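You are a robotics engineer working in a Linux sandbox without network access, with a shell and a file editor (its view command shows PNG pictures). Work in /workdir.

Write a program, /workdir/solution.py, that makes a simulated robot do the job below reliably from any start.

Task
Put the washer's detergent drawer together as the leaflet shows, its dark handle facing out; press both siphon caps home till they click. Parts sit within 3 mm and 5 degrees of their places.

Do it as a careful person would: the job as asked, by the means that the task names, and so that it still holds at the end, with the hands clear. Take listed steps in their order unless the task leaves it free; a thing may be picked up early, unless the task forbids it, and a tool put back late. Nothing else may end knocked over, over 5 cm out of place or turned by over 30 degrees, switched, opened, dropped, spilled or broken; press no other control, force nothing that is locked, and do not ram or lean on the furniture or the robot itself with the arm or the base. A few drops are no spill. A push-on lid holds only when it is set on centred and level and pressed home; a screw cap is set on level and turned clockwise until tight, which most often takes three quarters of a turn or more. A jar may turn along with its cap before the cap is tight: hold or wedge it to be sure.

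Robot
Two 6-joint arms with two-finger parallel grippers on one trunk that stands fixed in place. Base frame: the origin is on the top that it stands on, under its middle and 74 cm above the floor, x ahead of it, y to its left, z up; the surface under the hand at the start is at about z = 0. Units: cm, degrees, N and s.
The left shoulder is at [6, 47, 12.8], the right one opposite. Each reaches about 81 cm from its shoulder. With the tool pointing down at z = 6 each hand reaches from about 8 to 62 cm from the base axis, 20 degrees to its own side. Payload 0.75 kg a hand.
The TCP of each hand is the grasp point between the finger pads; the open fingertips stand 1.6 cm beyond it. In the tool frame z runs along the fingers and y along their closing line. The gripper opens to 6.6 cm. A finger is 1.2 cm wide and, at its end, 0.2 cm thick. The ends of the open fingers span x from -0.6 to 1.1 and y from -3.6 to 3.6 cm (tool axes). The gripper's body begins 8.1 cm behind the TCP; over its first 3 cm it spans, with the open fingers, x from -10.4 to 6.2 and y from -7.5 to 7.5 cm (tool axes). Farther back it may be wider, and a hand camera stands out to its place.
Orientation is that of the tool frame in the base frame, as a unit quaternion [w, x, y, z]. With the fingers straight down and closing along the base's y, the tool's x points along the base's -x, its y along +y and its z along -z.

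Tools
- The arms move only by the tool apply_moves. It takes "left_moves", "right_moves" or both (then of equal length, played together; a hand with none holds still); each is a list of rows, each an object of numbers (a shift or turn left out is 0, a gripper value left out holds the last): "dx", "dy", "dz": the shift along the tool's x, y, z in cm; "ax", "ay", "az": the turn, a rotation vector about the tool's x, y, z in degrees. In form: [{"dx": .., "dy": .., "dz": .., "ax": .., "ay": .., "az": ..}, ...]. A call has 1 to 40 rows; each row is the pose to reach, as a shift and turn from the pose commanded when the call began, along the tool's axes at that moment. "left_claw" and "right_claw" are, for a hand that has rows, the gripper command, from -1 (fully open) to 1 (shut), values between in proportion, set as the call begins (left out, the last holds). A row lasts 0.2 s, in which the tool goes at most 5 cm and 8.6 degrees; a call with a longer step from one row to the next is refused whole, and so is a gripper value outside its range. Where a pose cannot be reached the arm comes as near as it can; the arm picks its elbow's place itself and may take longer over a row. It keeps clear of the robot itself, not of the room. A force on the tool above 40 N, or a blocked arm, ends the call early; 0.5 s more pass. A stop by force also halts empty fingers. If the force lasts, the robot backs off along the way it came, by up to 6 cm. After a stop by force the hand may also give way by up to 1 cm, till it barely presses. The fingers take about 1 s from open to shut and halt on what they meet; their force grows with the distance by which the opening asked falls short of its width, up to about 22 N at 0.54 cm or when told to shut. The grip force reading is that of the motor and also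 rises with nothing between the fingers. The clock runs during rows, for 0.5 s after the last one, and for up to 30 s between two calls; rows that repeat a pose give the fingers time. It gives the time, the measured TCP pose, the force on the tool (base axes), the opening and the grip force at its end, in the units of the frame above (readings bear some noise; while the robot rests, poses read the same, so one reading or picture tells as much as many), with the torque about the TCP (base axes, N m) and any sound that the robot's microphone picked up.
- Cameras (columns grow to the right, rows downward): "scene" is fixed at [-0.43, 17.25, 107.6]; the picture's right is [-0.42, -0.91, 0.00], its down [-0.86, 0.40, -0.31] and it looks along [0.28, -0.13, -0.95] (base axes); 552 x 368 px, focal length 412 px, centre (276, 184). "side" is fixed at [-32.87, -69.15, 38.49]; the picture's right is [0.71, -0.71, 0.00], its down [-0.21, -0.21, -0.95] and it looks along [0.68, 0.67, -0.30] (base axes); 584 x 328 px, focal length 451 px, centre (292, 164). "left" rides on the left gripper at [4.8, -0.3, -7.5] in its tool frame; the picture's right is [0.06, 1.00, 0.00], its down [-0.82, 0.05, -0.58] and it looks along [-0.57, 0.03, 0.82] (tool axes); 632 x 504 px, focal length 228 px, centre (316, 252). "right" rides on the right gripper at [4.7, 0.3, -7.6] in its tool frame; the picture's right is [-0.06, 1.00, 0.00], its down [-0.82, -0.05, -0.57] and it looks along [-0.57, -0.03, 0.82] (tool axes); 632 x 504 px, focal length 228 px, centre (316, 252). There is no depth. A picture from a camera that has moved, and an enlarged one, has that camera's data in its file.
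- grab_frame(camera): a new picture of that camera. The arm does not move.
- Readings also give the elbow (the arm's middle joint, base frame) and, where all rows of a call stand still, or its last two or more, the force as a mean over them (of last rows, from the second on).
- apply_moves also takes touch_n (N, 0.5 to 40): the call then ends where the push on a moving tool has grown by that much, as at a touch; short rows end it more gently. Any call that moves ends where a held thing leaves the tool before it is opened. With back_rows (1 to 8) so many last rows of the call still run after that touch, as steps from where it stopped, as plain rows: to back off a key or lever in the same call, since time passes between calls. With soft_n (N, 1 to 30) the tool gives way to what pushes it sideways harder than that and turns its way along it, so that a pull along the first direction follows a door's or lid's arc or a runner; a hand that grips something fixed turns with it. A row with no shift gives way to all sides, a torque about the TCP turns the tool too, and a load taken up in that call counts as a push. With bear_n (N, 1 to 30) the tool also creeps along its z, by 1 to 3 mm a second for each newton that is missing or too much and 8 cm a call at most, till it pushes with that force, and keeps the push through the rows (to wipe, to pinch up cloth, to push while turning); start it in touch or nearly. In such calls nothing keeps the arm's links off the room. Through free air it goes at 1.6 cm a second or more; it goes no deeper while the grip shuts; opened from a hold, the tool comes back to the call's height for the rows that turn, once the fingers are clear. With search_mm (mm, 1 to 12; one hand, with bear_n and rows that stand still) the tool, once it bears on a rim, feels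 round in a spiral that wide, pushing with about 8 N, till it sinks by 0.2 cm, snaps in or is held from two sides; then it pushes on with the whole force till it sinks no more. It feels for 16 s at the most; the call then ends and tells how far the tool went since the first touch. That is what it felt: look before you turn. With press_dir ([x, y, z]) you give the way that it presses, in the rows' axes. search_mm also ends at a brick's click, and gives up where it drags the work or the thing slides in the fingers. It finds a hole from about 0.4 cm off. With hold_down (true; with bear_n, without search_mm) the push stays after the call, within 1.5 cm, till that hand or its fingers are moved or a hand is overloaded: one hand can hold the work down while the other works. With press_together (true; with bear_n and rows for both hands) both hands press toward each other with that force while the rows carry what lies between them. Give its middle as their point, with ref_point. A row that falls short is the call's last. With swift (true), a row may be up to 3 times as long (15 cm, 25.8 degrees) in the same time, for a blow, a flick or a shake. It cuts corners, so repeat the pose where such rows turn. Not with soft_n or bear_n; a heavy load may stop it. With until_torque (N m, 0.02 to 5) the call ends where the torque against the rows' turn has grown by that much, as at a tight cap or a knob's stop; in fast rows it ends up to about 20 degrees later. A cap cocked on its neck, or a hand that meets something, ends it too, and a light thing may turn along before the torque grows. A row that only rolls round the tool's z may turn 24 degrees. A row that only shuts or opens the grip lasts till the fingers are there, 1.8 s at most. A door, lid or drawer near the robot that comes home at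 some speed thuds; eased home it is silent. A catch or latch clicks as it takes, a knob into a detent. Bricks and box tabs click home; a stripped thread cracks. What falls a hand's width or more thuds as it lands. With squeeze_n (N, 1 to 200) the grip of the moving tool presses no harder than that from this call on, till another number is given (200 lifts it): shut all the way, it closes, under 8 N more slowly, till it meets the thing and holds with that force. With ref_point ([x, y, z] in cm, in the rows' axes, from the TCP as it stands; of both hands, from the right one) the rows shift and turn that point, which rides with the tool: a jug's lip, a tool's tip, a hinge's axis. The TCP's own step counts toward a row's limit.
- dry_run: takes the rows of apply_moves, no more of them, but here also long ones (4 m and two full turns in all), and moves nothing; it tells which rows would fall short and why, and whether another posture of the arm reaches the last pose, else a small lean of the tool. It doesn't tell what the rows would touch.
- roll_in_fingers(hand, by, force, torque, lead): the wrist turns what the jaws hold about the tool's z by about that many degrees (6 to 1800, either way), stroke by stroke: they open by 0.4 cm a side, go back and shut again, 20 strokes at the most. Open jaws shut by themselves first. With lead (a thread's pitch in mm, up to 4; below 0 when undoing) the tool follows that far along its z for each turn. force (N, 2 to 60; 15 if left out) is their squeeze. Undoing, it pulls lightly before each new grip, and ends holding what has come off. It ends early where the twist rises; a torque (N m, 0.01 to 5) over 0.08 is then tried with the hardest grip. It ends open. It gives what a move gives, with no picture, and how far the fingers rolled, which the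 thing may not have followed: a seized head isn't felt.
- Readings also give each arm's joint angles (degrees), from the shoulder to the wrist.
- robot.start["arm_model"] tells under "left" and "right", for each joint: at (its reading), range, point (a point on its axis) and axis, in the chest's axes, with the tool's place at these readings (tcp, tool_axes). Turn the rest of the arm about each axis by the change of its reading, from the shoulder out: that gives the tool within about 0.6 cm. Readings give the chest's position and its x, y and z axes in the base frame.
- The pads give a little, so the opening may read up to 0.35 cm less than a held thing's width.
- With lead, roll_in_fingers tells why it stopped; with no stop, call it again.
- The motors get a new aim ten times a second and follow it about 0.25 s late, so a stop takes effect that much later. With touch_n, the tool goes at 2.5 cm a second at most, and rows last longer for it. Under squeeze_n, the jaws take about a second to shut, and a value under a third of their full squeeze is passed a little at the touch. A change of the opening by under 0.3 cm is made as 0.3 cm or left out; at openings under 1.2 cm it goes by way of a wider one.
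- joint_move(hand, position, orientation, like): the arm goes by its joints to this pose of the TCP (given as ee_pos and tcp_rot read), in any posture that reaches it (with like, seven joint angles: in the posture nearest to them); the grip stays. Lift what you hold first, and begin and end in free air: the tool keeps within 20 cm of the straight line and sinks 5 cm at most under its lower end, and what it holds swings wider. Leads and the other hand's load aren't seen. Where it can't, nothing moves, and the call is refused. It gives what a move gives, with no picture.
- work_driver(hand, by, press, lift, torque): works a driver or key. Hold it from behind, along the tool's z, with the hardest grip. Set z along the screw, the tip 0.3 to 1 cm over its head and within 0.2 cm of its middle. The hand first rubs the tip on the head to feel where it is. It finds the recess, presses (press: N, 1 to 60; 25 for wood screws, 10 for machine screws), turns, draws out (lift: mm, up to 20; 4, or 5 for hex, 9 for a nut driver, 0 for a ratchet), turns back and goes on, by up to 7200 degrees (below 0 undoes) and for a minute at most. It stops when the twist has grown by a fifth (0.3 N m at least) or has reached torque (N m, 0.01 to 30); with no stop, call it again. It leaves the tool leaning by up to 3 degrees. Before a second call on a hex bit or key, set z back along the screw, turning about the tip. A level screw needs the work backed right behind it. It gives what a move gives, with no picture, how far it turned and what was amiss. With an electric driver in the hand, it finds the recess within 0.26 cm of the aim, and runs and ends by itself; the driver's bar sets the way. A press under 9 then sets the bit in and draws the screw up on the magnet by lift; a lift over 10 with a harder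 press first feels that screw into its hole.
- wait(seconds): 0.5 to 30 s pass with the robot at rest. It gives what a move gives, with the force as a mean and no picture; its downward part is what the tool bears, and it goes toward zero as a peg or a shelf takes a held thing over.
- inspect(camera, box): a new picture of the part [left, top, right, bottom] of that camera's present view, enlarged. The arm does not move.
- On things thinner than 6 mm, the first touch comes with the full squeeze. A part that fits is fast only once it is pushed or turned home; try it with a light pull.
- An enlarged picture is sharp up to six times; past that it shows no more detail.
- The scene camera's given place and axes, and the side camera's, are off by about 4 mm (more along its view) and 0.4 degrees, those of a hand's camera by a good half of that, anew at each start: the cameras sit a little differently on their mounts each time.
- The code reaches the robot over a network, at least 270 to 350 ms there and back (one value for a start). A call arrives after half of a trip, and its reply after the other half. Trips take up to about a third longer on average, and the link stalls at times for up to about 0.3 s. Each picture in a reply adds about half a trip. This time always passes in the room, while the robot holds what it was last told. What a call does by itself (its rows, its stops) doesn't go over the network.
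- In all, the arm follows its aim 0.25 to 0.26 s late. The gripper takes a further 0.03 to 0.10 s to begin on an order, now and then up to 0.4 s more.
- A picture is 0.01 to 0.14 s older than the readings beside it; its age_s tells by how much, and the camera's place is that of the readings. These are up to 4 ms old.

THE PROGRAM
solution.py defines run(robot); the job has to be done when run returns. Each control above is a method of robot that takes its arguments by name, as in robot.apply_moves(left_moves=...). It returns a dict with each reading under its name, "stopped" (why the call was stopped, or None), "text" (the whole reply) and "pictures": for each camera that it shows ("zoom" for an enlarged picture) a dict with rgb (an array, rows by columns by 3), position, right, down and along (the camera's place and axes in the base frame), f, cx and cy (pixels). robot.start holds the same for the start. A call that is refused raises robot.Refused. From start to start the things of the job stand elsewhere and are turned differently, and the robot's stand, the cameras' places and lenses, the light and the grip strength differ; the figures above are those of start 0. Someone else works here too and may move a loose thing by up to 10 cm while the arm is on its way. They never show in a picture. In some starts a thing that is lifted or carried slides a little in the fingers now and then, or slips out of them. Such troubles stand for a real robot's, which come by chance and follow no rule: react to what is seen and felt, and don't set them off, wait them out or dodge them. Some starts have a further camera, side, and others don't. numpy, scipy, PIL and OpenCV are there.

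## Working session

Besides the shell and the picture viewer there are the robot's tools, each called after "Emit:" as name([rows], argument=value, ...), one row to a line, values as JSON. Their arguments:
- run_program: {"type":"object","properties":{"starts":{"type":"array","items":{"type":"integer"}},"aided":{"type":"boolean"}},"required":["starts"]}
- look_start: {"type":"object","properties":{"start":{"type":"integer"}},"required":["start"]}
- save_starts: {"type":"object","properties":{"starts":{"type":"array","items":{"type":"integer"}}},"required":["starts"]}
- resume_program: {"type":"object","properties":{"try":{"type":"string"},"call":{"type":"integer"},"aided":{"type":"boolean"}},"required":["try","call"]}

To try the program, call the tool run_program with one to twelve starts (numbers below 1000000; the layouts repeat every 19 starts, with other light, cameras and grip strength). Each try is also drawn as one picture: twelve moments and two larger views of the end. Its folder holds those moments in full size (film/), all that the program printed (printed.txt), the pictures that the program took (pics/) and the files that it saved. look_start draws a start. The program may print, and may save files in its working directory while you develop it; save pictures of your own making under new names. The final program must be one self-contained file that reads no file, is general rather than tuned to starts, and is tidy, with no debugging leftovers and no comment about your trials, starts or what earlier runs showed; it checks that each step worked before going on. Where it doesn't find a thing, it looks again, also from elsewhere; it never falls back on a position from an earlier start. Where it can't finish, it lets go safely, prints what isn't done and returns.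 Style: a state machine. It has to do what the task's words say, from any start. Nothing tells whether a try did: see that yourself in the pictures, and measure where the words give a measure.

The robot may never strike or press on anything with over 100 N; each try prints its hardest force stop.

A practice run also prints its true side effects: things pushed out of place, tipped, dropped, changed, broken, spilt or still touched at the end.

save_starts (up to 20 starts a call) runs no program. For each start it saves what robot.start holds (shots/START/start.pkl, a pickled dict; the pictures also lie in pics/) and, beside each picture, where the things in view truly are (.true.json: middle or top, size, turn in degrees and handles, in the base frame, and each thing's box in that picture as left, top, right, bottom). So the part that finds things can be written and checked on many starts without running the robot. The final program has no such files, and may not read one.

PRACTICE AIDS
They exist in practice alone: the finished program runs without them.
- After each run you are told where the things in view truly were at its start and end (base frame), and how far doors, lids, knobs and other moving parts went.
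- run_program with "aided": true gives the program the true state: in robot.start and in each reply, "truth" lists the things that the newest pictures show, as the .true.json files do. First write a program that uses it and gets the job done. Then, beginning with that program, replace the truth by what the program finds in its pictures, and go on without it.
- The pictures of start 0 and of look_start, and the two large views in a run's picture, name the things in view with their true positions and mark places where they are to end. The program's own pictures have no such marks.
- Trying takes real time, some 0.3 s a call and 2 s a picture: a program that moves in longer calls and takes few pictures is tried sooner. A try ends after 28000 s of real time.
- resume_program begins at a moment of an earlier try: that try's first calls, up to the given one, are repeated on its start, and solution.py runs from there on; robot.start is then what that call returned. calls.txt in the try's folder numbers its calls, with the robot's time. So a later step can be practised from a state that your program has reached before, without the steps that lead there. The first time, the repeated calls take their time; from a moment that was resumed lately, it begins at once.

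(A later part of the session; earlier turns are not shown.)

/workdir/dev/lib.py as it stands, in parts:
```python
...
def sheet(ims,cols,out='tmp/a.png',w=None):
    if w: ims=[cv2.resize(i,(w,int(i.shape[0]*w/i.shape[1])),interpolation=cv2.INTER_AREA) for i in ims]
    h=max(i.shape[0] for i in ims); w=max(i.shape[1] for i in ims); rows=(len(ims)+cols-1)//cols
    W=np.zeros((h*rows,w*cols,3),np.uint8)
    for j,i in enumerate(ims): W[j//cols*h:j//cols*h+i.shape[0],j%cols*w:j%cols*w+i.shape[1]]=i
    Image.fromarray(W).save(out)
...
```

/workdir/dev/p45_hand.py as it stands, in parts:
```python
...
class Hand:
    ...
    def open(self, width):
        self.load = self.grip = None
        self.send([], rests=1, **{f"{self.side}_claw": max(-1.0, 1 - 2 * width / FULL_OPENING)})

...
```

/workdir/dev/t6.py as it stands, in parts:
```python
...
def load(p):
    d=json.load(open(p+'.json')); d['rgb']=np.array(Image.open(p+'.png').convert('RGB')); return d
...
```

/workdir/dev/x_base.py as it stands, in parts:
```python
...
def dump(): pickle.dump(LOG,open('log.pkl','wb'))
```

Emit:
run_program(starts=[19,21,22,23,24,25,26,27,28,29], aided=true)

```text
start 19: the program ran to its end; ended at 24 s after 20 calls; force stops 0; side effects: none; picture: runs/014_start19/film.png
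truly, at the start (base frame, cm): detergent drawer body middle [21.8, -3.4, 2.2], turned -67.0 degrees; divider wall middle [25.0, 21.8, 3.7], turned -85.0 degrees; divider wall middle [25.7, 12.8, 3.7], turned -85.0 degrees; liquid gate middle [25.4, 17.3, 3.7], turned -85.0 degrees; softener insert middle [24.2, -33.2, 2.9], turned -7.0 degrees; bleach insert middle [46.3, -31.1, 2.9], turned -148.0 degrees; drawer fascia middle [27.1, -23.1, 3.0], turned 1.0 degrees; blue siphon cap middle [39.0, 10.0, 1.1], turned -75.0 degrees; green siphon cap middle [8.5, -27.1, 1.1], turned 56.0 degrees; leaflet middle [52.3, 0.8, 13.3], turned -91.0 degrees; slotted holder middle [25.4, 17.3, 1.1], turned -85.0 degrees
truly, at the end (base frame, cm): detergent drawer body middle [21.8, -3.4, 2.2], turned -67.0 degrees; divider wall middle [25.0, 21.8, 3.7], turned -85.0 degrees; divider wall middle [25.7, 12.8, 3.7], turned -85.0 degrees; liquid gate middle [25.4, 17.3, 3.7], turned -85.0 degrees; softener insert middle [24.2, -33.2, 2.9], turned -7.0 degrees; bleach insert middle [46.3, -31.1, 2.9], turned -148.0 degrees; drawer fascia middle [27.1, -23.1, 3.0], turned 1.0 degrees; blue siphon cap middle [39.0, 10.0, 1.1], turned -75.0 degrees; green siphon cap middle [8.5, -27.1, 1.1], turned 56.0 degrees; slotted holder middle [25.4, 17.3, 1.1], turned -85.0 degrees
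left (np.float64(0.3275529195073918), np.float64(-0.14940810949972536)) [ -2. -30. 110.   2.  99.  -2.]
right (np.float64(0.15116082775972137), np.float64(-0.0699872001023915)) [ -0. -30. 110.   0. 100.  -0.]

start 21: the program ran to its end; ended at 28 s after 20 calls; force stops 0; side effects: none; picture: runs/014_start21/film.png
truly, at the start (base frame, cm): detergent drawer body middle [18.8, 2.9, 2.2], turned -94.0 degrees; divider wall middle [10.6, 26.3, 3.7], turned -63.0 degrees; divider wall middle [14.7, 18.3, 3.7], turned -63.0 degrees; liquid gate middle [12.6, 22.3, 3.7], turned -63.0 degrees; softener insert middle [4.6, -18.9, 2.9], turned -61.0 degrees; bleach insert middle [23.5, -17.1, 2.9], turned 39.0 degrees; drawer fascia middle [36.6, -27.9, 3.0], turned -174.0 degrees; blue siphon cap middle [13.8, -27.0, 1.1], turned -91.0 degrees; green siphon cap middle [30.5, -15.2, 1.1], turned 92.0 degrees; leaflet middle [44.1, 3.0, 13.3], turned -90.0 degrees; slotted holder middle [12.6, 22.3, 1.1], turned -63.0 degrees
truly, at the end (base frame, cm): detergent drawer body middle [18.8, 2.9, 2.2], turned -94.0 degrees; divider wall middle [10.6, 26.3, 3.7], turned -63.0 degrees; divider wall middle [14.7, 18.3, 3.7], turned -63.0 degrees; liquid gate middle [12.6, 22.3, 3.7], turned -63.0 degrees; softener insert middle [4.6, -18.9, 2.9], turned -61.0 degrees; bleach insert middle [23.5, -17.1, 2.9], turned 39.0 degrees; drawer fascia middle [36.6, -27.9, 3.0], turned -174.0 degrees; blue siphon cap middle [13.8, -27.0, 1.1], turned -91.0 degrees; green siphon cap middle [30.5, -15.2, 1.1], turned 92.0 degrees; slotted holder middle [12.6, 22.3, 1.1], turned -63.0 degrees
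left (np.float64(0.2255849392567326), np.float64(-0.23952647008243133)) [ -2. -30. 110.   1.  99.  -2.]
right (np.float64(0.12495896275370887), np.float64(0.04007999768007527)) [ -1. -30. 110.   1. 100.  -1.]

start 22: the program ran to its end; ended at 27 s after 20 calls; force stops 0; side effects: none; picture: runs/014_start22/film.png
truly, at the start (base frame, cm): detergent drawer body middle [32.4, 1.2, 2.2], turned 87.0 degrees; divider wall middle [33.2, 24.5, 3.7], turned -87.0 degrees; divider wall middle [33.6, 15.5, 3.7], turned -87.0 degrees; liquid gate middle [33.4, 20.0, 3.7], turned -87.0 degrees; softener insert middle [39.4, -13.7, 2.9], turned -175.0 degrees; bleach insert middle [30.6, -18.6, 2.9], turned -66.0 degrees; drawer fascia middle [11.5, -27.6, 3.0], turned -9.0 degrees; blue siphon cap middle [26.8, -32.1, 1.1], turned 149.0 degrees; green siphon cap middle [42.6, -26.1, 1.1], turned 12.0 degrees; slotted holder middle [33.4, 20.0, 1.1], turned -87.0 degrees; leaflet middle [56.8, -1.6, 13.3], turned -91.0 degrees
truly, at the end (base frame, cm): detergent drawer body middle [32.4, 1.2, 2.2], turned 87.0 degrees; divider wall middle [33.2, 24.5, 3.7], turned -87.0 degrees; divider wall middle [33.6, 15.5, 3.7], turned -87.0 degrees; liquid gate middle [33.4, 20.0, 3.7], turned -87.0 degrees; softener insert middle [39.4, -13.7, 2.9], turned -175.0 degrees; bleach insert middle [30.6, -18.6, 2.9], turned -66.0 degrees; drawer fascia middle [11.5, -27.6, 3.0], turned -9.0 degrees; blue siphon cap middle [26.8, -32.1, 1.1], turned 149.0 degrees; green siphon cap middle [42.6, -26.1, 1.1], turned 12.0 degrees; slotted holder middle [33.4, 20.0, 1.1], turned -87.0 degrees
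left (np.float64(0.1545985609154258), np.float64(0.040524713422293246)) [ -2. -30. 110.   1.  99.  -1.]
right (np.float64(0.12933795484832272), np.float64(-0.08992000207993674)) [ -0. -30. 110.   1. 100.  -0.]

start 23: the program ran to its end; ended at 28 s after 20 calls; force stops 0; side effects: none; picture: runs/014_start23/film.png
truly, at the start (base frame, cm): detergent drawer body middle [22.7, -3.0, 2.2], turned -172.0 degrees; divider wall middle [31.5, 24.8, 3.7], turned -70.0 degrees; divider wall middle [34.5, 16.3, 3.7], turned -70.0 degrees; liquid gate middle [33.0, 20.5, 3.7], turned -70.0 degrees; softener insert middle [41.9, -19.8, 2.9], turned -36.0 degrees; bleach insert middle [38.4, -38.9, 2.9], turned 119.0 degrees; drawer fascia middle [25.3, -19.8, 3.0], turned 11.0 degrees; blue siphon cap middle [46.8, -38.0, 1.1], turned -129.0 degrees; green siphon cap middle [36.6, -29.7, 1.1], turned 104.0 degrees; leaflet middle [59.2, 3.9, 13.3], turned -89.0 degrees; slotted holder middle [33.0, 20.5, 1.1], turned -70.0 degrees
truly, at the end (base frame, cm): detergent drawer body middle [22.7, -3.0, 2.2], turned -172.0 degrees; divider wall middle [31.5, 24.8, 3.7], turned -70.0 degrees; divider wall middle [34.5, 16.3, 3.7], turned -70.0 degrees; liquid gate middle [33.0, 20.5, 3.7], turned -70.0 degrees; softener insert middle [41.9, -19.8, 2.9], turned -36.0 degrees; bleach insert middle [38.4, -38.9, 2.9], turned 119.0 degrees; drawer fascia middle [25.3, -19.8, 3.0], turned 11.0 degrees; blue siphon cap middle [46.8, -38.0, 1.1], turned -129.0 degrees; green siphon cap middle [36.6, -29.7, 1.1], turned 104.0 degrees; slotted holder middle [33.0, 20.5, 1.1], turned -70.0 degrees
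left (np.float64(0.23944700763146617), np.float64(0.020476728967384616)) [ -2. -30. 110.   1.  99.  -2.]
right (np.float64(0.03437563111119337), np.float64(-0.02994560097917187)) [ -0. -30. 110.   0. 100.  -1.]

start 24: the program ran to its end; ended at 26 s after 19 calls; force stops 0; side effects: none; picture: runs/014_start24/film.png
truly, at the start (base frame, cm): detergent drawer body middle [36.2, 3.2, 2.2], turned -96.0 degrees; divider wall middle [40.1, 28.6, 3.7], turned -100.0 degrees; divider wall middle [38.6, 19.7, 3.7], turned -100.0 degrees; liquid gate middle [39.3, 24.1, 3.7], turned -100.0 degrees; softener insert middle [34.7, -13.4, 2.9], turned -97.0 degrees; bleach insert middle [32.7, -20.8, 2.9], turned 95.0 degrees; drawer fascia middle [23.5, -21.4, 3.0], turned -109.0 degrees; blue siphon cap middle [48.5, -22.8, 1.1], turned 62.0 degrees; green siphon cap middle [45.7, -11.8, 1.1], turned 114.0 degrees; slotted holder middle [39.3, 24.1, 1.1], turned -100.0 degrees; leaflet middle [64.4, 6.3, 13.3], turned -90.0 degrees
truly, at the end (base frame, cm): detergent drawer body middle [36.2, 3.2, 2.2], turned -96.0 degrees; divider wall middle [40.1, 28.6, 3.7], turned -100.0 degrees; divider wall middle [38.6, 19.7, 3.7], turned -100.0 degrees; liquid gate middle [39.3, 24.1, 3.7], turned -100.0 degrees; softener insert middle [34.7, -13.4, 2.9], turned -97.0 degrees; bleach insert middle [32.7, -20.8, 2.9], turned 95.0 degrees; drawer fascia middle [23.5, -21.4, 3.0], turned -109.0 degrees; blue siphon cap middle [48.5, -22.8, 1.1], turned 62.0 degrees; green siphon cap middle [45.7, -11.8, 1.1], turned 114.0 degrees; slotted holder middle [39.3, 24.1, 1.1], turned -100.0 degrees
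left (np.float64(0.18322689092982686), np.float64(-0.05967683296303269)) [ -1. -30. 110.   1. 100.  -1.]
right (np.float64(0.15204599911281452), np.float64(-0.04984000863952195)) [ -1. -30. 110.   1. 100.  -1.]

start 25: the program ran to its end; ended at 22 s after 19 calls; force stops 0; side effects: none; picture: runs/014_start25/film.png
truly, at the start (base frame, cm): detergent drawer body middle [29.7, 2.8, 2.2], turned -88.0 degrees; divider wall middle [34.3, 27.2, 3.7], turned -52.0 degrees; divider wall middle [39.9, 20.1, 3.7], turned -52.0 degrees; liquid gate middle [37.1, 23.6, 3.7], turned -52.0 degrees; softener insert middle [47.0, -7.4, 2.9], turned 86.0 degrees; bleach insert middle [43.8, -20.6, 2.9], turned 45.0 degrees; drawer fascia middle [29.1, -18.6, 3.0], turned 7.0 degrees; blue siphon cap middle [22.2, -8.7, 1.0], turned -131.0 degrees; green siphon cap middle [47.1, 4.4, 1.1], turned -124.0 degrees; slotted holder middle [37.1, 23.6, 1.1], turned -52.0 degrees; leaflet middle [63.7, 5.2, 13.3], turned -90.0 degrees
truly, at the end (base frame, cm): detergent drawer body middle [29.7, 2.8, 2.2], turned -88.0 degrees; divider wall middle [34.3, 27.2, 3.7], turned -52.0 degrees; divider wall middle [39.9, 20.1, 3.7], turned -52.0 degrees; liquid gate middle [37.1, 23.6, 3.7], turned -52.0 degrees; softener insert middle [47.0, -7.4, 2.9], turned 86.0 degrees; bleach insert middle [43.8, -20.6, 2.9], turned 45.0 degrees; drawer fascia middle [29.1, -18.6, 3.0], turned 7.0 degrees; blue siphon cap middle [22.2, -8.7, 1.0], turned -131.0 degrees; green siphon cap middle [47.1, 4.4, 1.1], turned -124.0 degrees; slotted holder middle [37.1, 23.6, 1.1], turned -52.0 degrees
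left (np.float64(0.2136023741493278), np.float64(0.000156792317174137)) [ -1. -30. 110.   1. 100.  -1.]
right (np.float64(0.2829981495450812), np.float64(-0.0997920137270943)) [ -1. -30. 110.   1. 100.  -1.]

start 26: the program ran to its end; ended at 25 s after 20 calls; force stops 0; side effects: none; picture: runs/014_start26/film.png
truly, at the start (base frame, cm): detergent drawer body middle [27.5, -2.3, 2.2], turned -103.0 degrees; divider wall middle [29.0, 23.5, 3.7], turned -107.0 degrees; divider wall middle [26.3, 14.9, 3.7], turned -107.0 degrees; liquid gate middle [27.6, 19.2, 3.7], turned -107.0 degrees; softener insert middle [2.8, -11.3, 2.9], turned -64.0 degrees; bleach insert middle [54.5, -28.1, 2.9], turned 136.0 degrees; drawer fascia middle [28.1, -31.1, 3.0], turned -87.0 degrees; blue siphon cap middle [35.2, -18.9, 1.1], turned -103.0 degrees; green siphon cap middle [42.4, -25.8, 1.1], turned -82.0 degrees; leaflet middle [54.9, 1.0, 13.3], turned -88.0 degrees; slotted holder middle [27.6, 19.2, 1.1], turned -107.0 degrees
truly, at the end (base frame, cm): detergent drawer body middle [27.5, -2.3, 2.2], turned -103.0 degrees; divider wall middle [29.0, 23.5, 3.7], turned -107.0 degrees; divider wall middle [26.3, 14.9, 3.7], turned -107.0 degrees; liquid gate middle [27.6, 19.2, 3.7], turned -107.0 degrees; softener insert middle [2.8, -11.3, 2.9], turned -64.0 degrees; bleach insert middle [54.5, -28.1, 2.9], turned 136.0 degrees; drawer fascia middle [28.1, -31.1, 3.0], turned -87.0 degrees; blue siphon cap middle [35.2, -18.9, 1.1], turned -103.0 degrees; green siphon cap middle [42.4, -25.8, 1.1], turned -82.0 degrees; slotted holder middle [27.6, 19.2, 1.1], turned -107.0 degrees
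left (np.float64(0.20753631329836114), np.float64(-0.02945609463952792)) [ -2. -30. 110.   1.  99.  -2.]
right (np.float64(0.13403194732344026), np.float64(-0.11992000271989293)) [ -0. -30. 110.   0.  99.  -0.]

start 27: the program ran to its end; ended at 22 s after 19 calls; force stops 0; side effects: none; picture: runs/014_start27/film.png
truly, at the start (base frame, cm): detergent drawer body middle [21.0, 7.5, 2.2], turned -116.0 degrees; divider wall middle [33.2, 35.2, 3.7], turned -62.0 degrees; divider wall middle [37.5, 27.3, 3.7], turned -62.0 degrees; liquid gate middle [35.4, 31.3, 3.7], turned -62.0 degrees; softener insert middle [6.4, -10.5, 2.9], turned 40.0 degrees; bleach insert middle [32.9, -21.8, 2.9], turned -55.0 degrees; drawer fascia middle [37.8, -9.4, 3.0], turned -3.0 degrees; blue siphon cap middle [40.1, 0.2, 1.1], turned -11.0 degrees; green siphon cap middle [42.4, -17.1, 1.1], turned -170.0 degrees; slotted holder middle [35.4, 31.3, 1.1], turned -62.0 degrees; leaflet middle [59.1, 8.0, 13.3], turned -90.0 degrees
truly, at the end (base frame, cm): detergent drawer body middle [21.0, 7.5, 2.2], turned -116.0 degrees; divider wall middle [33.2, 35.2, 3.7], turned -62.0 degrees; divider wall middle [37.5, 27.3, 3.7], turned -62.0 degrees; liquid gate middle [35.4, 31.3, 3.7], turned -62.0 degrees; softener insert middle [6.4, -10.5, 2.9], turned 40.0 degrees; bleach insert middle [32.9, -21.8, 2.9], turned -55.0 degrees; drawer fascia middle [37.8, -9.4, 3.0], turned -3.0 degrees; blue siphon cap middle [40.1, 0.2, 1.1], turned -11.0 degrees; green siphon cap middle [42.4, -17.1, 1.1], turned -170.0 degrees; slotted holder middle [35.4, 31.3, 1.1], turned -62.0 degrees
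left (np.float64(0.13984041819305046), np.float64(0.00010879586577298521)) [ -1. -30. 110.   1. 100.  -1.]
right (np.float64(0.1754331505542367), np.float64(-0.00983040915790904)) [ -1. -30. 110.   1. 100.  -1.]

start 28: the program ran to its end; ended at 27 s after 20 calls; force stops 0; side effects: none; picture: runs/014_start28/film.png
truly, at the start (base frame, cm): detergent drawer body middle [21.8, -2.0, 2.2], turned -77.0 degrees; divider wall middle [24.0, 25.6, 3.7], turned -97.0 degrees; divider wall middle [22.8, 16.6, 3.7], turned -97.0 degrees; liquid gate middle [23.4, 21.1, 3.7], turned -97.0 degrees; softener insert middle [44.6, -13.2, 2.9], turned -84.0 degrees; bleach insert middle [33.0, -34.9, 2.9], turned 53.0 degrees; drawer fascia middle [19.8, -29.7, 3.0], turned -124.0 degrees; blue siphon cap middle [36.8, 16.3, 1.1], turned -70.0 degrees; green siphon cap middle [36.2, -25.2, 1.1], turned 118.0 degrees; slotted holder middle [23.4, 21.1, 1.1], turned -97.0 degrees; leaflet middle [59.2, 7.0, 13.3], turned -90.0 degrees
truly, at the end (base frame, cm): detergent drawer body middle [21.8, -2.0, 2.2], turned -77.0 degrees; divider wall middle [24.0, 25.6, 3.7], turned -97.0 degrees; divider wall middle [22.8, 16.6, 3.7], turned -97.0 degrees; liquid gate middle [23.4, 21.1, 3.7], turned -97.0 degrees; softener insert middle [44.6, -13.2, 2.9], turned -84.0 degrees; bleach insert middle [33.0, -34.9, 2.9], turned 53.0 degrees; drawer fascia middle [19.8, -29.7, 3.0], turned -124.0 degrees; blue siphon cap middle [36.8, 16.3, 1.1], turned -70.0 degrees; green siphon cap middle [36.2, -25.2, 1.1], turned 118.0 degrees; slotted holder middle [23.4, 21.1, 1.1], turned -97.0 degrees
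left (np.float64(0.3430711747601117), np.float64(-0.2196288434253096)) [ -2. -30. 110.   1.  99.  -2.]
right (np.float64(0.17370509263734005), np.float64(-0.04994560097917381)) [ -1. -30. 110.   0. 100.  -1.]

start 29: the program ran to its end; ended at 24 s after 20 calls; force stops 0; side effects: none; picture: runs/014_start29/film.png
truly, at the start (base frame, cm): detergent drawer body middle [22.6, -0.9, 2.2], turned -98.0 degrees; divider wall middle [27.4, 21.6, 3.7], turned -92.0 degrees; divider wall middle [27.0, 12.6, 3.7], turned -92.0 degrees; liquid gate middle [27.2, 17.1, 3.7], turned -92.0 degrees; softener insert middle [54.8, -21.3, 2.9], turned -82.0 degrees; bleach insert middle [46.8, -32.7, 2.9], turned 155.0 degrees; drawer fascia middle [17.1, -29.5, 3.0], turned 166.0 degrees; blue siphon cap middle [41.4, 6.1, 1.1], turned 97.0 degrees; green siphon cap middle [31.5, -19.0, 1.1], turned 68.0 degrees; leaflet middle [55.5, 8.7, 13.3], turned -90.0 degrees; slotted holder middle [27.2, 17.1, 1.1], turned -92.0 degrees
truly, at the end (base frame, cm): detergent drawer body middle [22.6, -0.9, 2.2], turned -98.0 degrees; divider wall middle [27.4, 21.6, 3.7], turned -92.0 degrees; divider wall middle [27.0, 12.6, 3.7], turned -92.0 degrees; liquid gate middle [27.2, 17.1, 3.7], turned -92.0 degrees; softener insert middle [54.8, -21.3, 2.9], turned -82.0 degrees; bleach insert middle [46.8, -32.7, 2.9], turned 155.0 degrees; drawer fascia middle [17.1, -29.5, 3.0], turned 166.0 degrees; blue siphon cap middle [41.4, 6.1, 1.1], turned 97.0 degrees; green siphon cap middle [31.5, -19.0, 1.1], turned 68.0 degrees; slotted holder middle [27.2, 17.1, 1.1], turned -92.0 degrees
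left (np.float64(0.13359152786294526), np.float64(-0.0695648609194599)) [ -2. -30. 110.   1.  99.  -1.]
right (np.float64(0.1095167318005295), np.float64(0.17012799436826143)) [ -1. -30. 110.   0. 100.  -1.]
```

Emit:
run_program(starts=[20,30,31,32,33,34,35,36,37], aided=true)

```text
start 20: the program ran to its end; ended at 17 s after 19 calls; force stops 0; side effects: none; picture: runs/015_start20/film.png
truly, at the start (base frame, cm): detergent drawer body middle [23.5, -0.2, 2.2], turned -81.0 degrees; divider wall middle [24.3, 27.0, 3.7], turned -110.0 degrees; divider wall middle [21.2, 18.5, 3.7], turned -110.0 degrees; liquid gate middle [22.7, 22.8, 3.7], turned -110.0 degrees; softener insert middle [20.2, -37.7, 2.9], turned -6.0 degrees; bleach insert middle [-1.2, -17.5, 2.9], turned 96.0 degrees; drawer fascia middle [13.5, -24.5, 3.0], turned -90.0 degrees; blue siphon cap middle [6.6, -10.5, 1.1], turned -29.0 degrees; green siphon cap middle [28.0, -21.5, 1.1], turned -174.0 degrees; slotted holder middle [22.7, 22.8, 1.1], turned -110.0 degrees; leaflet middle [48.6, 7.3, 13.3], turned -88.0 degrees
truly, at the end (base frame, cm): detergent drawer body middle [23.5, -0.2, 2.2], turned -81.0 degrees; divider wall middle [24.3, 27.0, 3.7], turned -110.0 degrees; divider wall middle [21.2, 18.5, 3.7], turned -110.0 degrees; liquid gate middle [22.7, 22.8, 3.7], turned -110.0 degrees; softener insert middle [20.2, -37.7, 2.9], turned -6.0 degrees; bleach insert middle [-1.2, -17.5, 2.9], turned 96.0 degrees; drawer fascia middle [13.5, -24.5, 3.0], turned -90.0 degrees; blue siphon cap middle [6.6, -10.5, 1.1], turned -29.0 degrees; green siphon cap middle [28.0, -21.5, 1.1], turned -174.0 degrees; slotted holder middle [22.7, 22.8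, 1.1], turned -110.0 degrees
left (np.float64(0.06857394721284409), np.float64(0.050054399075220836)) [ -0. -30. 110.   0. 100.  -0.]
right (np.float64(0.061256482848991), np.float64(0.040079997680089484)) [ -0. -30. 110.   0. 100.  -1.]

start 30: the program ran to its end; ended at 30 s after 20 calls; force stops 0; side effects: none; picture: runs/015_start30/film.png
truly, at the start (base frame, cm): detergent drawer body middle [31.1, 4.1, 2.2], turned -94.0 degrees; divider wall middle [29.8, 28.1, 3.7], turned -106.0 degrees; divider wall middle [27.3, 19.4, 3.7], turned -106.0 degrees; liquid gate middle [28.5, 23.7, 3.7], turned -106.0 degrees; softener insert middle [39.4, -15.5, 2.9], turned 89.0 degrees; bleach insert middle [33.0, -30.3, 2.9], turned -136.0 degrees; drawer fascia middle [10.0, -14.5, 3.0], turned -33.0 degrees; blue siphon cap middle [24.4, -16.3, 1.1], turned 100.0 degrees; green siphon cap middle [32.1, -10.2, 1.1], turned -177.0 degrees; slotted holder middle [28.5, 23.7, 1.1], turned -106.0 degrees; leaflet middle [54.1, 3.0, 13.3], turned -90.0 degrees
truly, at the end (base frame, cm): detergent drawer body middle [31.1, 4.1, 2.2], turned -94.0 degrees; divider wall middle [29.8, 28.1, 3.7], turned -106.0 degrees; divider wall middle [27.3, 19.4, 3.7], turned -106.0 degrees; liquid gate middle [28.5, 23.7, 3.7], turned -106.0 degrees; softener insert middle [39.4, -15.5, 2.9], turned 89.0 degrees; bleach insert middle [33.0, -30.3, 2.9], turned -136.0 degrees; drawer fascia middle [10.0, -14.5, 3.0], turned -33.0 degrees; blue siphon cap middle [24.4, -16.3, 1.1], turned 100.0 degrees; green siphon cap middle [32.1, -10.2, 1.1], turned -177.0 degrees; slotted holder middle [28.5, 23.7, 1.1], turned -106.0 degrees
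left (np.float64(0.19776878352970198), np.float64(-0.23972802338997803)) [ -2. -30. 110.   1.  99.  -2.]
right (np.float64(0.13411910303648134), np.float64(-0.11967683393241894)) [ -1. -30. 110.   1. 100.  -1.]

start 31: the program ran to its end; ended at 26 s after 19 calls; force stops 0; side effects: none; picture: runs/015_start31/film.png
truly, at the start (base frame, cm): detergent drawer body middle [33.3, 3.0, 2.2], turned -95.0 degrees; divider wall middle [27.2, 25.7, 3.7], turned -86.0 degrees; divider wall middle [27.9, 16.7, 3.7], turned -86.0 degrees; liquid gate middle [27.5, 21.2, 3.7], turned -86.0 degrees; softener insert middle [48.1, -23.3, 2.9], turned -109.0 degrees; bleach insert middle [31.1, -16.2, 2.9], turned -180.0 degrees; drawer fascia middle [13.2, -13.3, 3.0], turned 10.0 degrees; blue siphon cap middle [42.6, -11.9, 1.1], turned -10.0 degrees; green siphon cap middle [31.2, -27.6, 1.1], turned 158.0 degrees; slotted holder middle [27.5, 21.2, 1.1], turned -86.0 degrees; leaflet middle [61.4, 7.9, 13.3], turned -83.0 degrees
truly, at the end (base frame, cm): detergent drawer body middle [33.3, 3.0, 2.2], turned -95.0 degrees; divider wall middle [27.2, 25.7, 3.7], turned -86.0 degrees; divider wall middle [27.9, 16.7, 3.7], turned -86.0 degrees; liquid gate middle [27.5, 21.2, 3.7], turned -86.0 degrees; softener insert middle [48.1, -23.3, 2.9], turned -109.0 degrees; bleach insert middle [31.1, -16.2, 2.9], turned -180.0 degrees; drawer fascia middle [13.2, -13.3, 3.0], turned 10.0 degrees; blue siphon cap middle [42.6, -11.9, 1.1], turned -10.0 degrees; green siphon cap middle [31.2, -27.6, 1.1], turned 158.0 degrees; slotted holder middle [27.5, 21.2, 1.1], turned -86.0 degrees
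left (np.float64(0.20807644891553131), np.float64(-0.03971522648393844)) [ -2. -30. 110.   1.  99.  -1.]
right (np.float64(0.0898849078226411), np.float64(0.05010879619214966)) [ -1. -30. 110.   1. 100.  -1.]

start 32: the program ran to its end; ended at 28 s after 20 calls; force stops 0; side effects: none; picture: runs/015_start32/film.png
truly, at the start (base frame, cm): detergent drawer body middle [32.9, -5.6, 2.2], turned -83.0 degrees; divider wall middle [34.7, 25.6, 3.7], turned -125.0 degrees; divider wall middle [29.6, 18.2, 3.7], turned -125.0 degrees; liquid gate middle [32.1, 21.9, 3.7], turned -125.0 degrees; softener insert middle [54.8, -31.8, 2.9], turned -58.0 degrees; bleach insert middle [44.7, -24.6, 2.9], turned 167.0 degrees; drawer fascia middle [23.7, -27.0, 3.0], turned 139.0 degrees; blue siphon cap middle [46.4, 11.3, 1.1], turned -29.0 degrees; green siphon cap middle [44.9, -31.8, 1.1], turned 21.0 degrees; slotted holder middle [32.1, 21.9, 1.1], turned -125.0 degrees; leaflet middle [62.8, 0.1, 13.3], turned -86.0 degrees
truly, at the end (base frame, cm): detergent drawer body middle [32.9, -5.6, 2.2], turned -83.0 degrees; divider wall middle [34.7, 25.6, 3.7], turned -125.0 degrees; divider wall middle [29.6, 18.2, 3.7], turned -125.0 degrees; liquid gate middle [32.1, 21.9, 3.7], turned -125.0 degrees; softener insert middle [54.8, -31.8, 2.9], turned -58.0 degrees; bleach insert middle [44.7, -24.6, 2.9], turned 167.0 degrees; drawer fascia middle [23.7, -27.0, 3.0], turned 139.0 degrees; blue siphon cap middle [46.4, 11.3, 1.1], turned -29.0 degrees; green siphon cap middle [44.9, -31.8, 1.1], turned 21.0 degrees; slotted holder middle [32.1, 21.9, 1.1], turned -125.0 degrees
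left (np.float64(0.1684018712346384), np.float64(-0.10962884305419725)) [ -2. -30. 110.   1.  99.  -2.]
right (np.float64(0.08991522298319514), np.float64(-0.029936001343982593)) [ -1. -30. 110.   0. 100.  -1.]

start 33: the program ran to its end; ended at 24 s after 19 calls; force stops 0; side effects: none; picture: runs/015_start33/film.png
truly, at the start (base frame, cm): detergent drawer body middle [28.9, 11.0, 2.2], turned -89.0 degrees; divider wall middle [27.7, 34.1, 3.7], turned -90.0 degrees; divider wall middle [27.7, 25.1, 3.7], turned -90.0 degrees; liquid gate middle [27.7, 29.6, 3.7], turned -90.0 degrees; softener insert middle [27.4, -7.0, 2.9], turned 158.0 degrees; bleach insert middle [7.4, -9.2, 2.9], turned -54.0 degrees; drawer fascia middle [34.8, -29.1, 3.0], turned 4.0 degrees; blue siphon cap middle [10.9, -17.6, 1.1], turned 46.0 degrees; green siphon cap middle [52.9, -21.8, 1.1], turned -163.0 degrees; slotted holder middle [27.7, 29.6, 1.1], turned -90.0 degrees; leaflet middle [57.5, 9.2, 13.3], turned -86.0 degrees
truly, at the end (base frame, cm): detergent drawer body middle [28.9, 11.0, 2.2], turned -89.0 degrees; divider wall middle [27.7, 34.1, 3.7], turned -90.0 degrees; divider wall middle [27.7, 25.1, 3.7], turned -90.0 degrees; liquid gate middle [27.7, 29.6, 3.7], turned -90.0 degrees; softener insert middle [27.4, -7.0, 2.9], turned 158.0 degrees; bleach insert middle [7.4, -9.2, 2.9], turned -54.0 degrees; drawer fascia middle [34.8, -29.1, 3.0], turned 4.0 degrees; blue siphon cap middle [10.9, -17.6, 1.1], turned 46.0 degrees; green siphon cap middle [52.9, -21.8, 1.1], turned -163.0 degrees; slotted holder middle [27.7, 29.6, 1.1], turned -90.0 degrees
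left (np.float64(0.19012184018141032), np.float64(-0.10988480426225185)) [ -1. -30. 110.   1. 100.  -1.]
right (np.float64(0.1948719564243376), np.float64(-0.05986880551015498)) [ -1. -30. 110.   1.  99.  -1.]

start 34: the program ran to its end; ended at 24 s after 20 calls; force stops 0; side effects: none; picture: runs/015_start34/film.png
truly, at the start (base frame, cm): detergent drawer body middle [23.3, 6.0, 2.2], turned -89.0 degrees; divider wall middle [23.1, 32.5, 3.7], turned -84.0 degrees; divider wall middle [24.1, 23.6, 3.7], turned -84.0 degrees; liquid gate middle [23.6, 28.0, 3.7], turned -84.0 degrees; softener insert middle [33.2, -20.8, 2.9], turned -4.0 degrees; bleach insert middle [19.4, -12.5, 2.9], turned 141.0 degrees; drawer fascia middle [4.5, -19.8, 3.0], turned 51.0 degrees; blue siphon cap middle [27.8, -12.3, 1.1], turned 136.0 degrees; green siphon cap middle [15.6, -28.4, 1.1], turned -114.0 degrees; leaflet middle [49.2, 9.6, 13.3], turned -91.0 degrees; slotted holder middle [23.6, 28.0, 1.1], turned -84.0 degrees
truly, at the end (base frame, cm): detergent drawer body middle [23.3, 6.0, 2.2], turned -89.0 degrees; divider wall middle [23.1, 32.5, 3.7], turned -84.0 degrees; divider wall middle [24.1, 23.6, 3.7], turned -84.0 degrees; liquid gate middle [23.6, 28.0, 3.7], turned -84.0 degrees; softener insert middle [33.2, -20.8, 2.9], turned -4.0 degrees; bleach insert middle [19.4, -12.5, 2.9], turned 141.0 degrees; drawer fascia middle [4.5, -19.8, 3.0], turned 51.0 degrees; blue siphon cap middle [27.8, -12.3, 1.1], turned 136.0 degrees; green siphon cap middle [15.6, -28.4, 1.1], turned -114.0 degrees; slotted holder middle [23.6, 28.0, 1.1], turned -84.0 degrees
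left (np.float64(0.15073600043036275), np.float64(0.020371156945810043)) [ -2. -30. 110.   1. 100.  -1.]
right (np.float64(0.14145936557330852), np.float64(0.0500831978368718)) [ -1. -30. 110.   1. 100.  -0.]

start 35: the program ran to its end; ended at 27 s after 20 calls; force stops 0; side effects: none; picture: runs/015_start35/film.png
truly, at the start (base frame, cm): detergent drawer body middle [38.4, -4.0, 2.2], turned -84.0 degrees; divider wall middle [28.0, 22.1, 3.7], turned -92.0 degrees; divider wall middle [27.8, 13.1, 3.7], turned -92.0 degrees; liquid gate middle [27.9, 17.6, 3.7], turned -92.0 degrees; softener insert middle [51.8, -39.8, 2.9], turned 141.0 degrees; bleach insert middle [30.2, -34.2, 2.9], turned -124.0 degrees; drawer fascia middle [27.4, -22.1, 3.0], turned -174.0 degrees; blue siphon cap middle [42.2, -26.9, 1.1], turned 52.0 degrees; green siphon cap middle [46.4, -18.2, 1.1], turned 178.0 degrees; slotted holder middle [27.9, 17.6, 1.1], turned -92.0 degrees; leaflet middle [62.8, -4.2, 13.3], turned -93.0 degrees
truly, at the end (base frame, cm): detergent drawer body middle [38.4, -4.0, 2.2], turned -84.0 degrees; divider wall middle [28.0, 22.1, 3.7], turned -92.0 degrees; divider wall middle [27.8, 13.1, 3.7], turned -92.0 degrees; liquid gate middle [27.9, 17.6, 3.7], turned -92.0 degrees; softener insert middle [51.8, -39.8, 2.9], turned 141.0 degrees; bleach insert middle [30.2, -34.2, 2.9], turned -124.0 degrees; drawer fascia middle [27.4, -22.1, 3.0], turned -174.0 degrees; blue siphon cap middle [42.2, -26.9, 1.1], turned 52.0 degrees; green siphon cap middle [46.4, -18.2, 1.1], turned 178.0 degrees; slotted holder middle [27.9, 17.6, 1.1], turned -92.0 degrees
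left (np.float64(0.18909801575767868), np.float64(-0.00947528605306284)) [ -2. -30. 110.   1.  99.  -2.]
right (np.float64(0.04269655372091878), np.float64(0.010051198976033978)) [ -0. -30. 110.   0. 100.  -1.]

start 36: the program ran to its end; ended at 22 s after 19 calls; force stops 0; side effects: none; picture: runs/015_start36/film.png
truly, at the start (base frame, cm): detergent drawer body middle [32.8, -0.6, 2.2], turned 91.0 degrees; divider wall middle [29.8, 31.3, 3.7], turned -76.0 degrees; divider wall middle [32.0, 22.6, 3.7], turned -76.0 degrees; liquid gate middle [30.9, 27.0, 3.7], turned -76.0 degrees; softener insert middle [50.0, -16.1, 2.9], turned 13.0 degrees; bleach insert middle [61.2, -21.1, 2.9], turned 160.0 degrees; drawer fascia middle [24.0, -22.7, 3.0], turned 22.0 degrees; blue siphon cap middle [38.4, -29.5, 1.1], turned -15.0 degrees; green siphon cap middle [42.8, -15.3, 1.1], turned -71.0 degrees; slotted holder middle [30.9, 27.0, 1.1], turned -76.0 degrees; leaflet middle [62.2, 13.9, 13.3], turned -84.0 degrees
truly, at the end (base frame, cm): detergent drawer body middle [32.8, -0.6, 2.2], turned 91.0 degrees; divider wall middle [29.8, 31.3, 3.7], turned -76.0 degrees; divider wall middle [32.0, 22.6, 3.7], turned -76.0 degrees; liquid gate middle [30.9, 27.0, 3.7], turned -76.0 degrees; softener insert middle [50.0, -16.1, 2.9], turned 13.0 degrees; bleach insert middle [61.2, -21.1, 2.9], turned 160.0 degrees; drawer fascia middle [24.0, -22.7, 3.0], turned 22.0 degrees; blue siphon cap middle [38.4, -29.5, 1.1], turned -15.0 degrees; green siphon cap middle [42.8, -15.3, 1.1], turned -71.0 degrees; slotted holder middle [30.9, 27.0, 1.1], turned -76.0 degrees
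left (np.float64(0.22900820474359954), np.float64(-0.01971202706945263)) [ -2. -30. 110.   1. 100.  -2.]
right (np.float64(0.2196461624187111), np.float64(0.05013119448982314)) [ -1. -30. 110.   1. 100.  -1.]

start 37: the program ran to its end; ended at 19 s after 19 calls; force stops 0; side effects: none; picture: runs/015_start37/film.png
truly, at the start (base frame, cm): detergent drawer body middle [24.3, -2.8, 2.2], turned 90.0 degrees; divider wall middle [14.4, 24.4, 3.7], turned -113.0 degrees; divider wall middle [10.9, 16.2, 3.7], turned -113.0 degrees; liquid gate middle [12.6, 20.3, 3.7], turned -113.0 degrees; softener insert middle [27.0, -18.5, 2.9], turned -86.0 degrees; bleach insert middle [29.5, -37.5, 2.9], turned 80.0 degrees; drawer fascia middle [16.5, -27.5, 3.0], turned -92.0 degrees; blue siphon cap middle [10.6, -21.8, 1.1], turned -132.0 degrees; green siphon cap middle [49.1, -28.9, 1.1], turned 97.0 degrees; leaflet middle [49.1, -2.0, 13.3], turned -90.0 degrees; slotted holder middle [12.6, 20.3, 1.1], turned -113.0 degrees
truly, at the end (base frame, cm): detergent drawer body middle [24.3, -2.8, 2.2], turned 90.0 degrees; divider wall middle [14.4, 24.4, 3.7], turned -113.0 degrees; divider wall middle [10.9, 16.2, 3.7], turned -113.0 degrees; liquid gate middle [12.6, 20.3, 3.7], turned -113.0 degrees; softener insert middle [27.0, -18.5, 2.9], turned -86.0 degrees; bleach insert middle [29.5, -37.5, 2.9], turned 80.0 degrees; drawer fascia middle [16.5, -27.5, 3.0], turned -92.0 degrees; blue siphon cap middle [10.6, -21.8, 1.1], turned -132.0 degrees; green siphon cap middle [49.1, -28.9, 1.1], turned 97.0 degrees; slotted holder middle [12.6, 20.3, 1.1], turned -113.0 degrees
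left (np.float64(0.04121364964907389), np.float64(0.12003199939203313)) [  0. -30. 110.  -0. 100.   0.]
right (np.float64(0.06607246056778847), np.float64(0.01005119912961779)) [ -1. -30. 110.   0. 100.  -0.]
```

```bash
cd /workdir && cat > dev/mos.py <<'E'
from lib import *
os.makedirs('data',exist_ok=True); ims={}
for f in glob.glob('runs/01[45]_start*/log.pkl'):
    n=int(f.split('start')[1].split('/')[0]); d=pickle.load(open(f,'rb')); t=d['tiles']
    M=np.vstack([np.hstack([t[4*j+i]['rgb'] for i in range(4)]) for j in range(4)])
    if n==19: print(M.shape,[(p['rgb'].shape,p['f'],p['cx'],p['cy']) for p in (d['full'],t[0],t[5])])
    pickle.dump(dict(full=d['full'],big=M,reply=d['reply'],truth=d['truth']),open(f'data/scene{n%19}.pkl','wb')); ims[n%19]=d['full']['rgb']
sheet([ims[i] for i in range(19)],4,w=470)
E
python dev/mos.py
```

```text
(1472, 2208, 3) [((368, 552, 3), 505.5, 276.0, 184.0), ((368, 552, 3), 2022.1, 1104.0, 736.0), ((368, 552, 3), 2022.1, 552.0, 368.0)]
```

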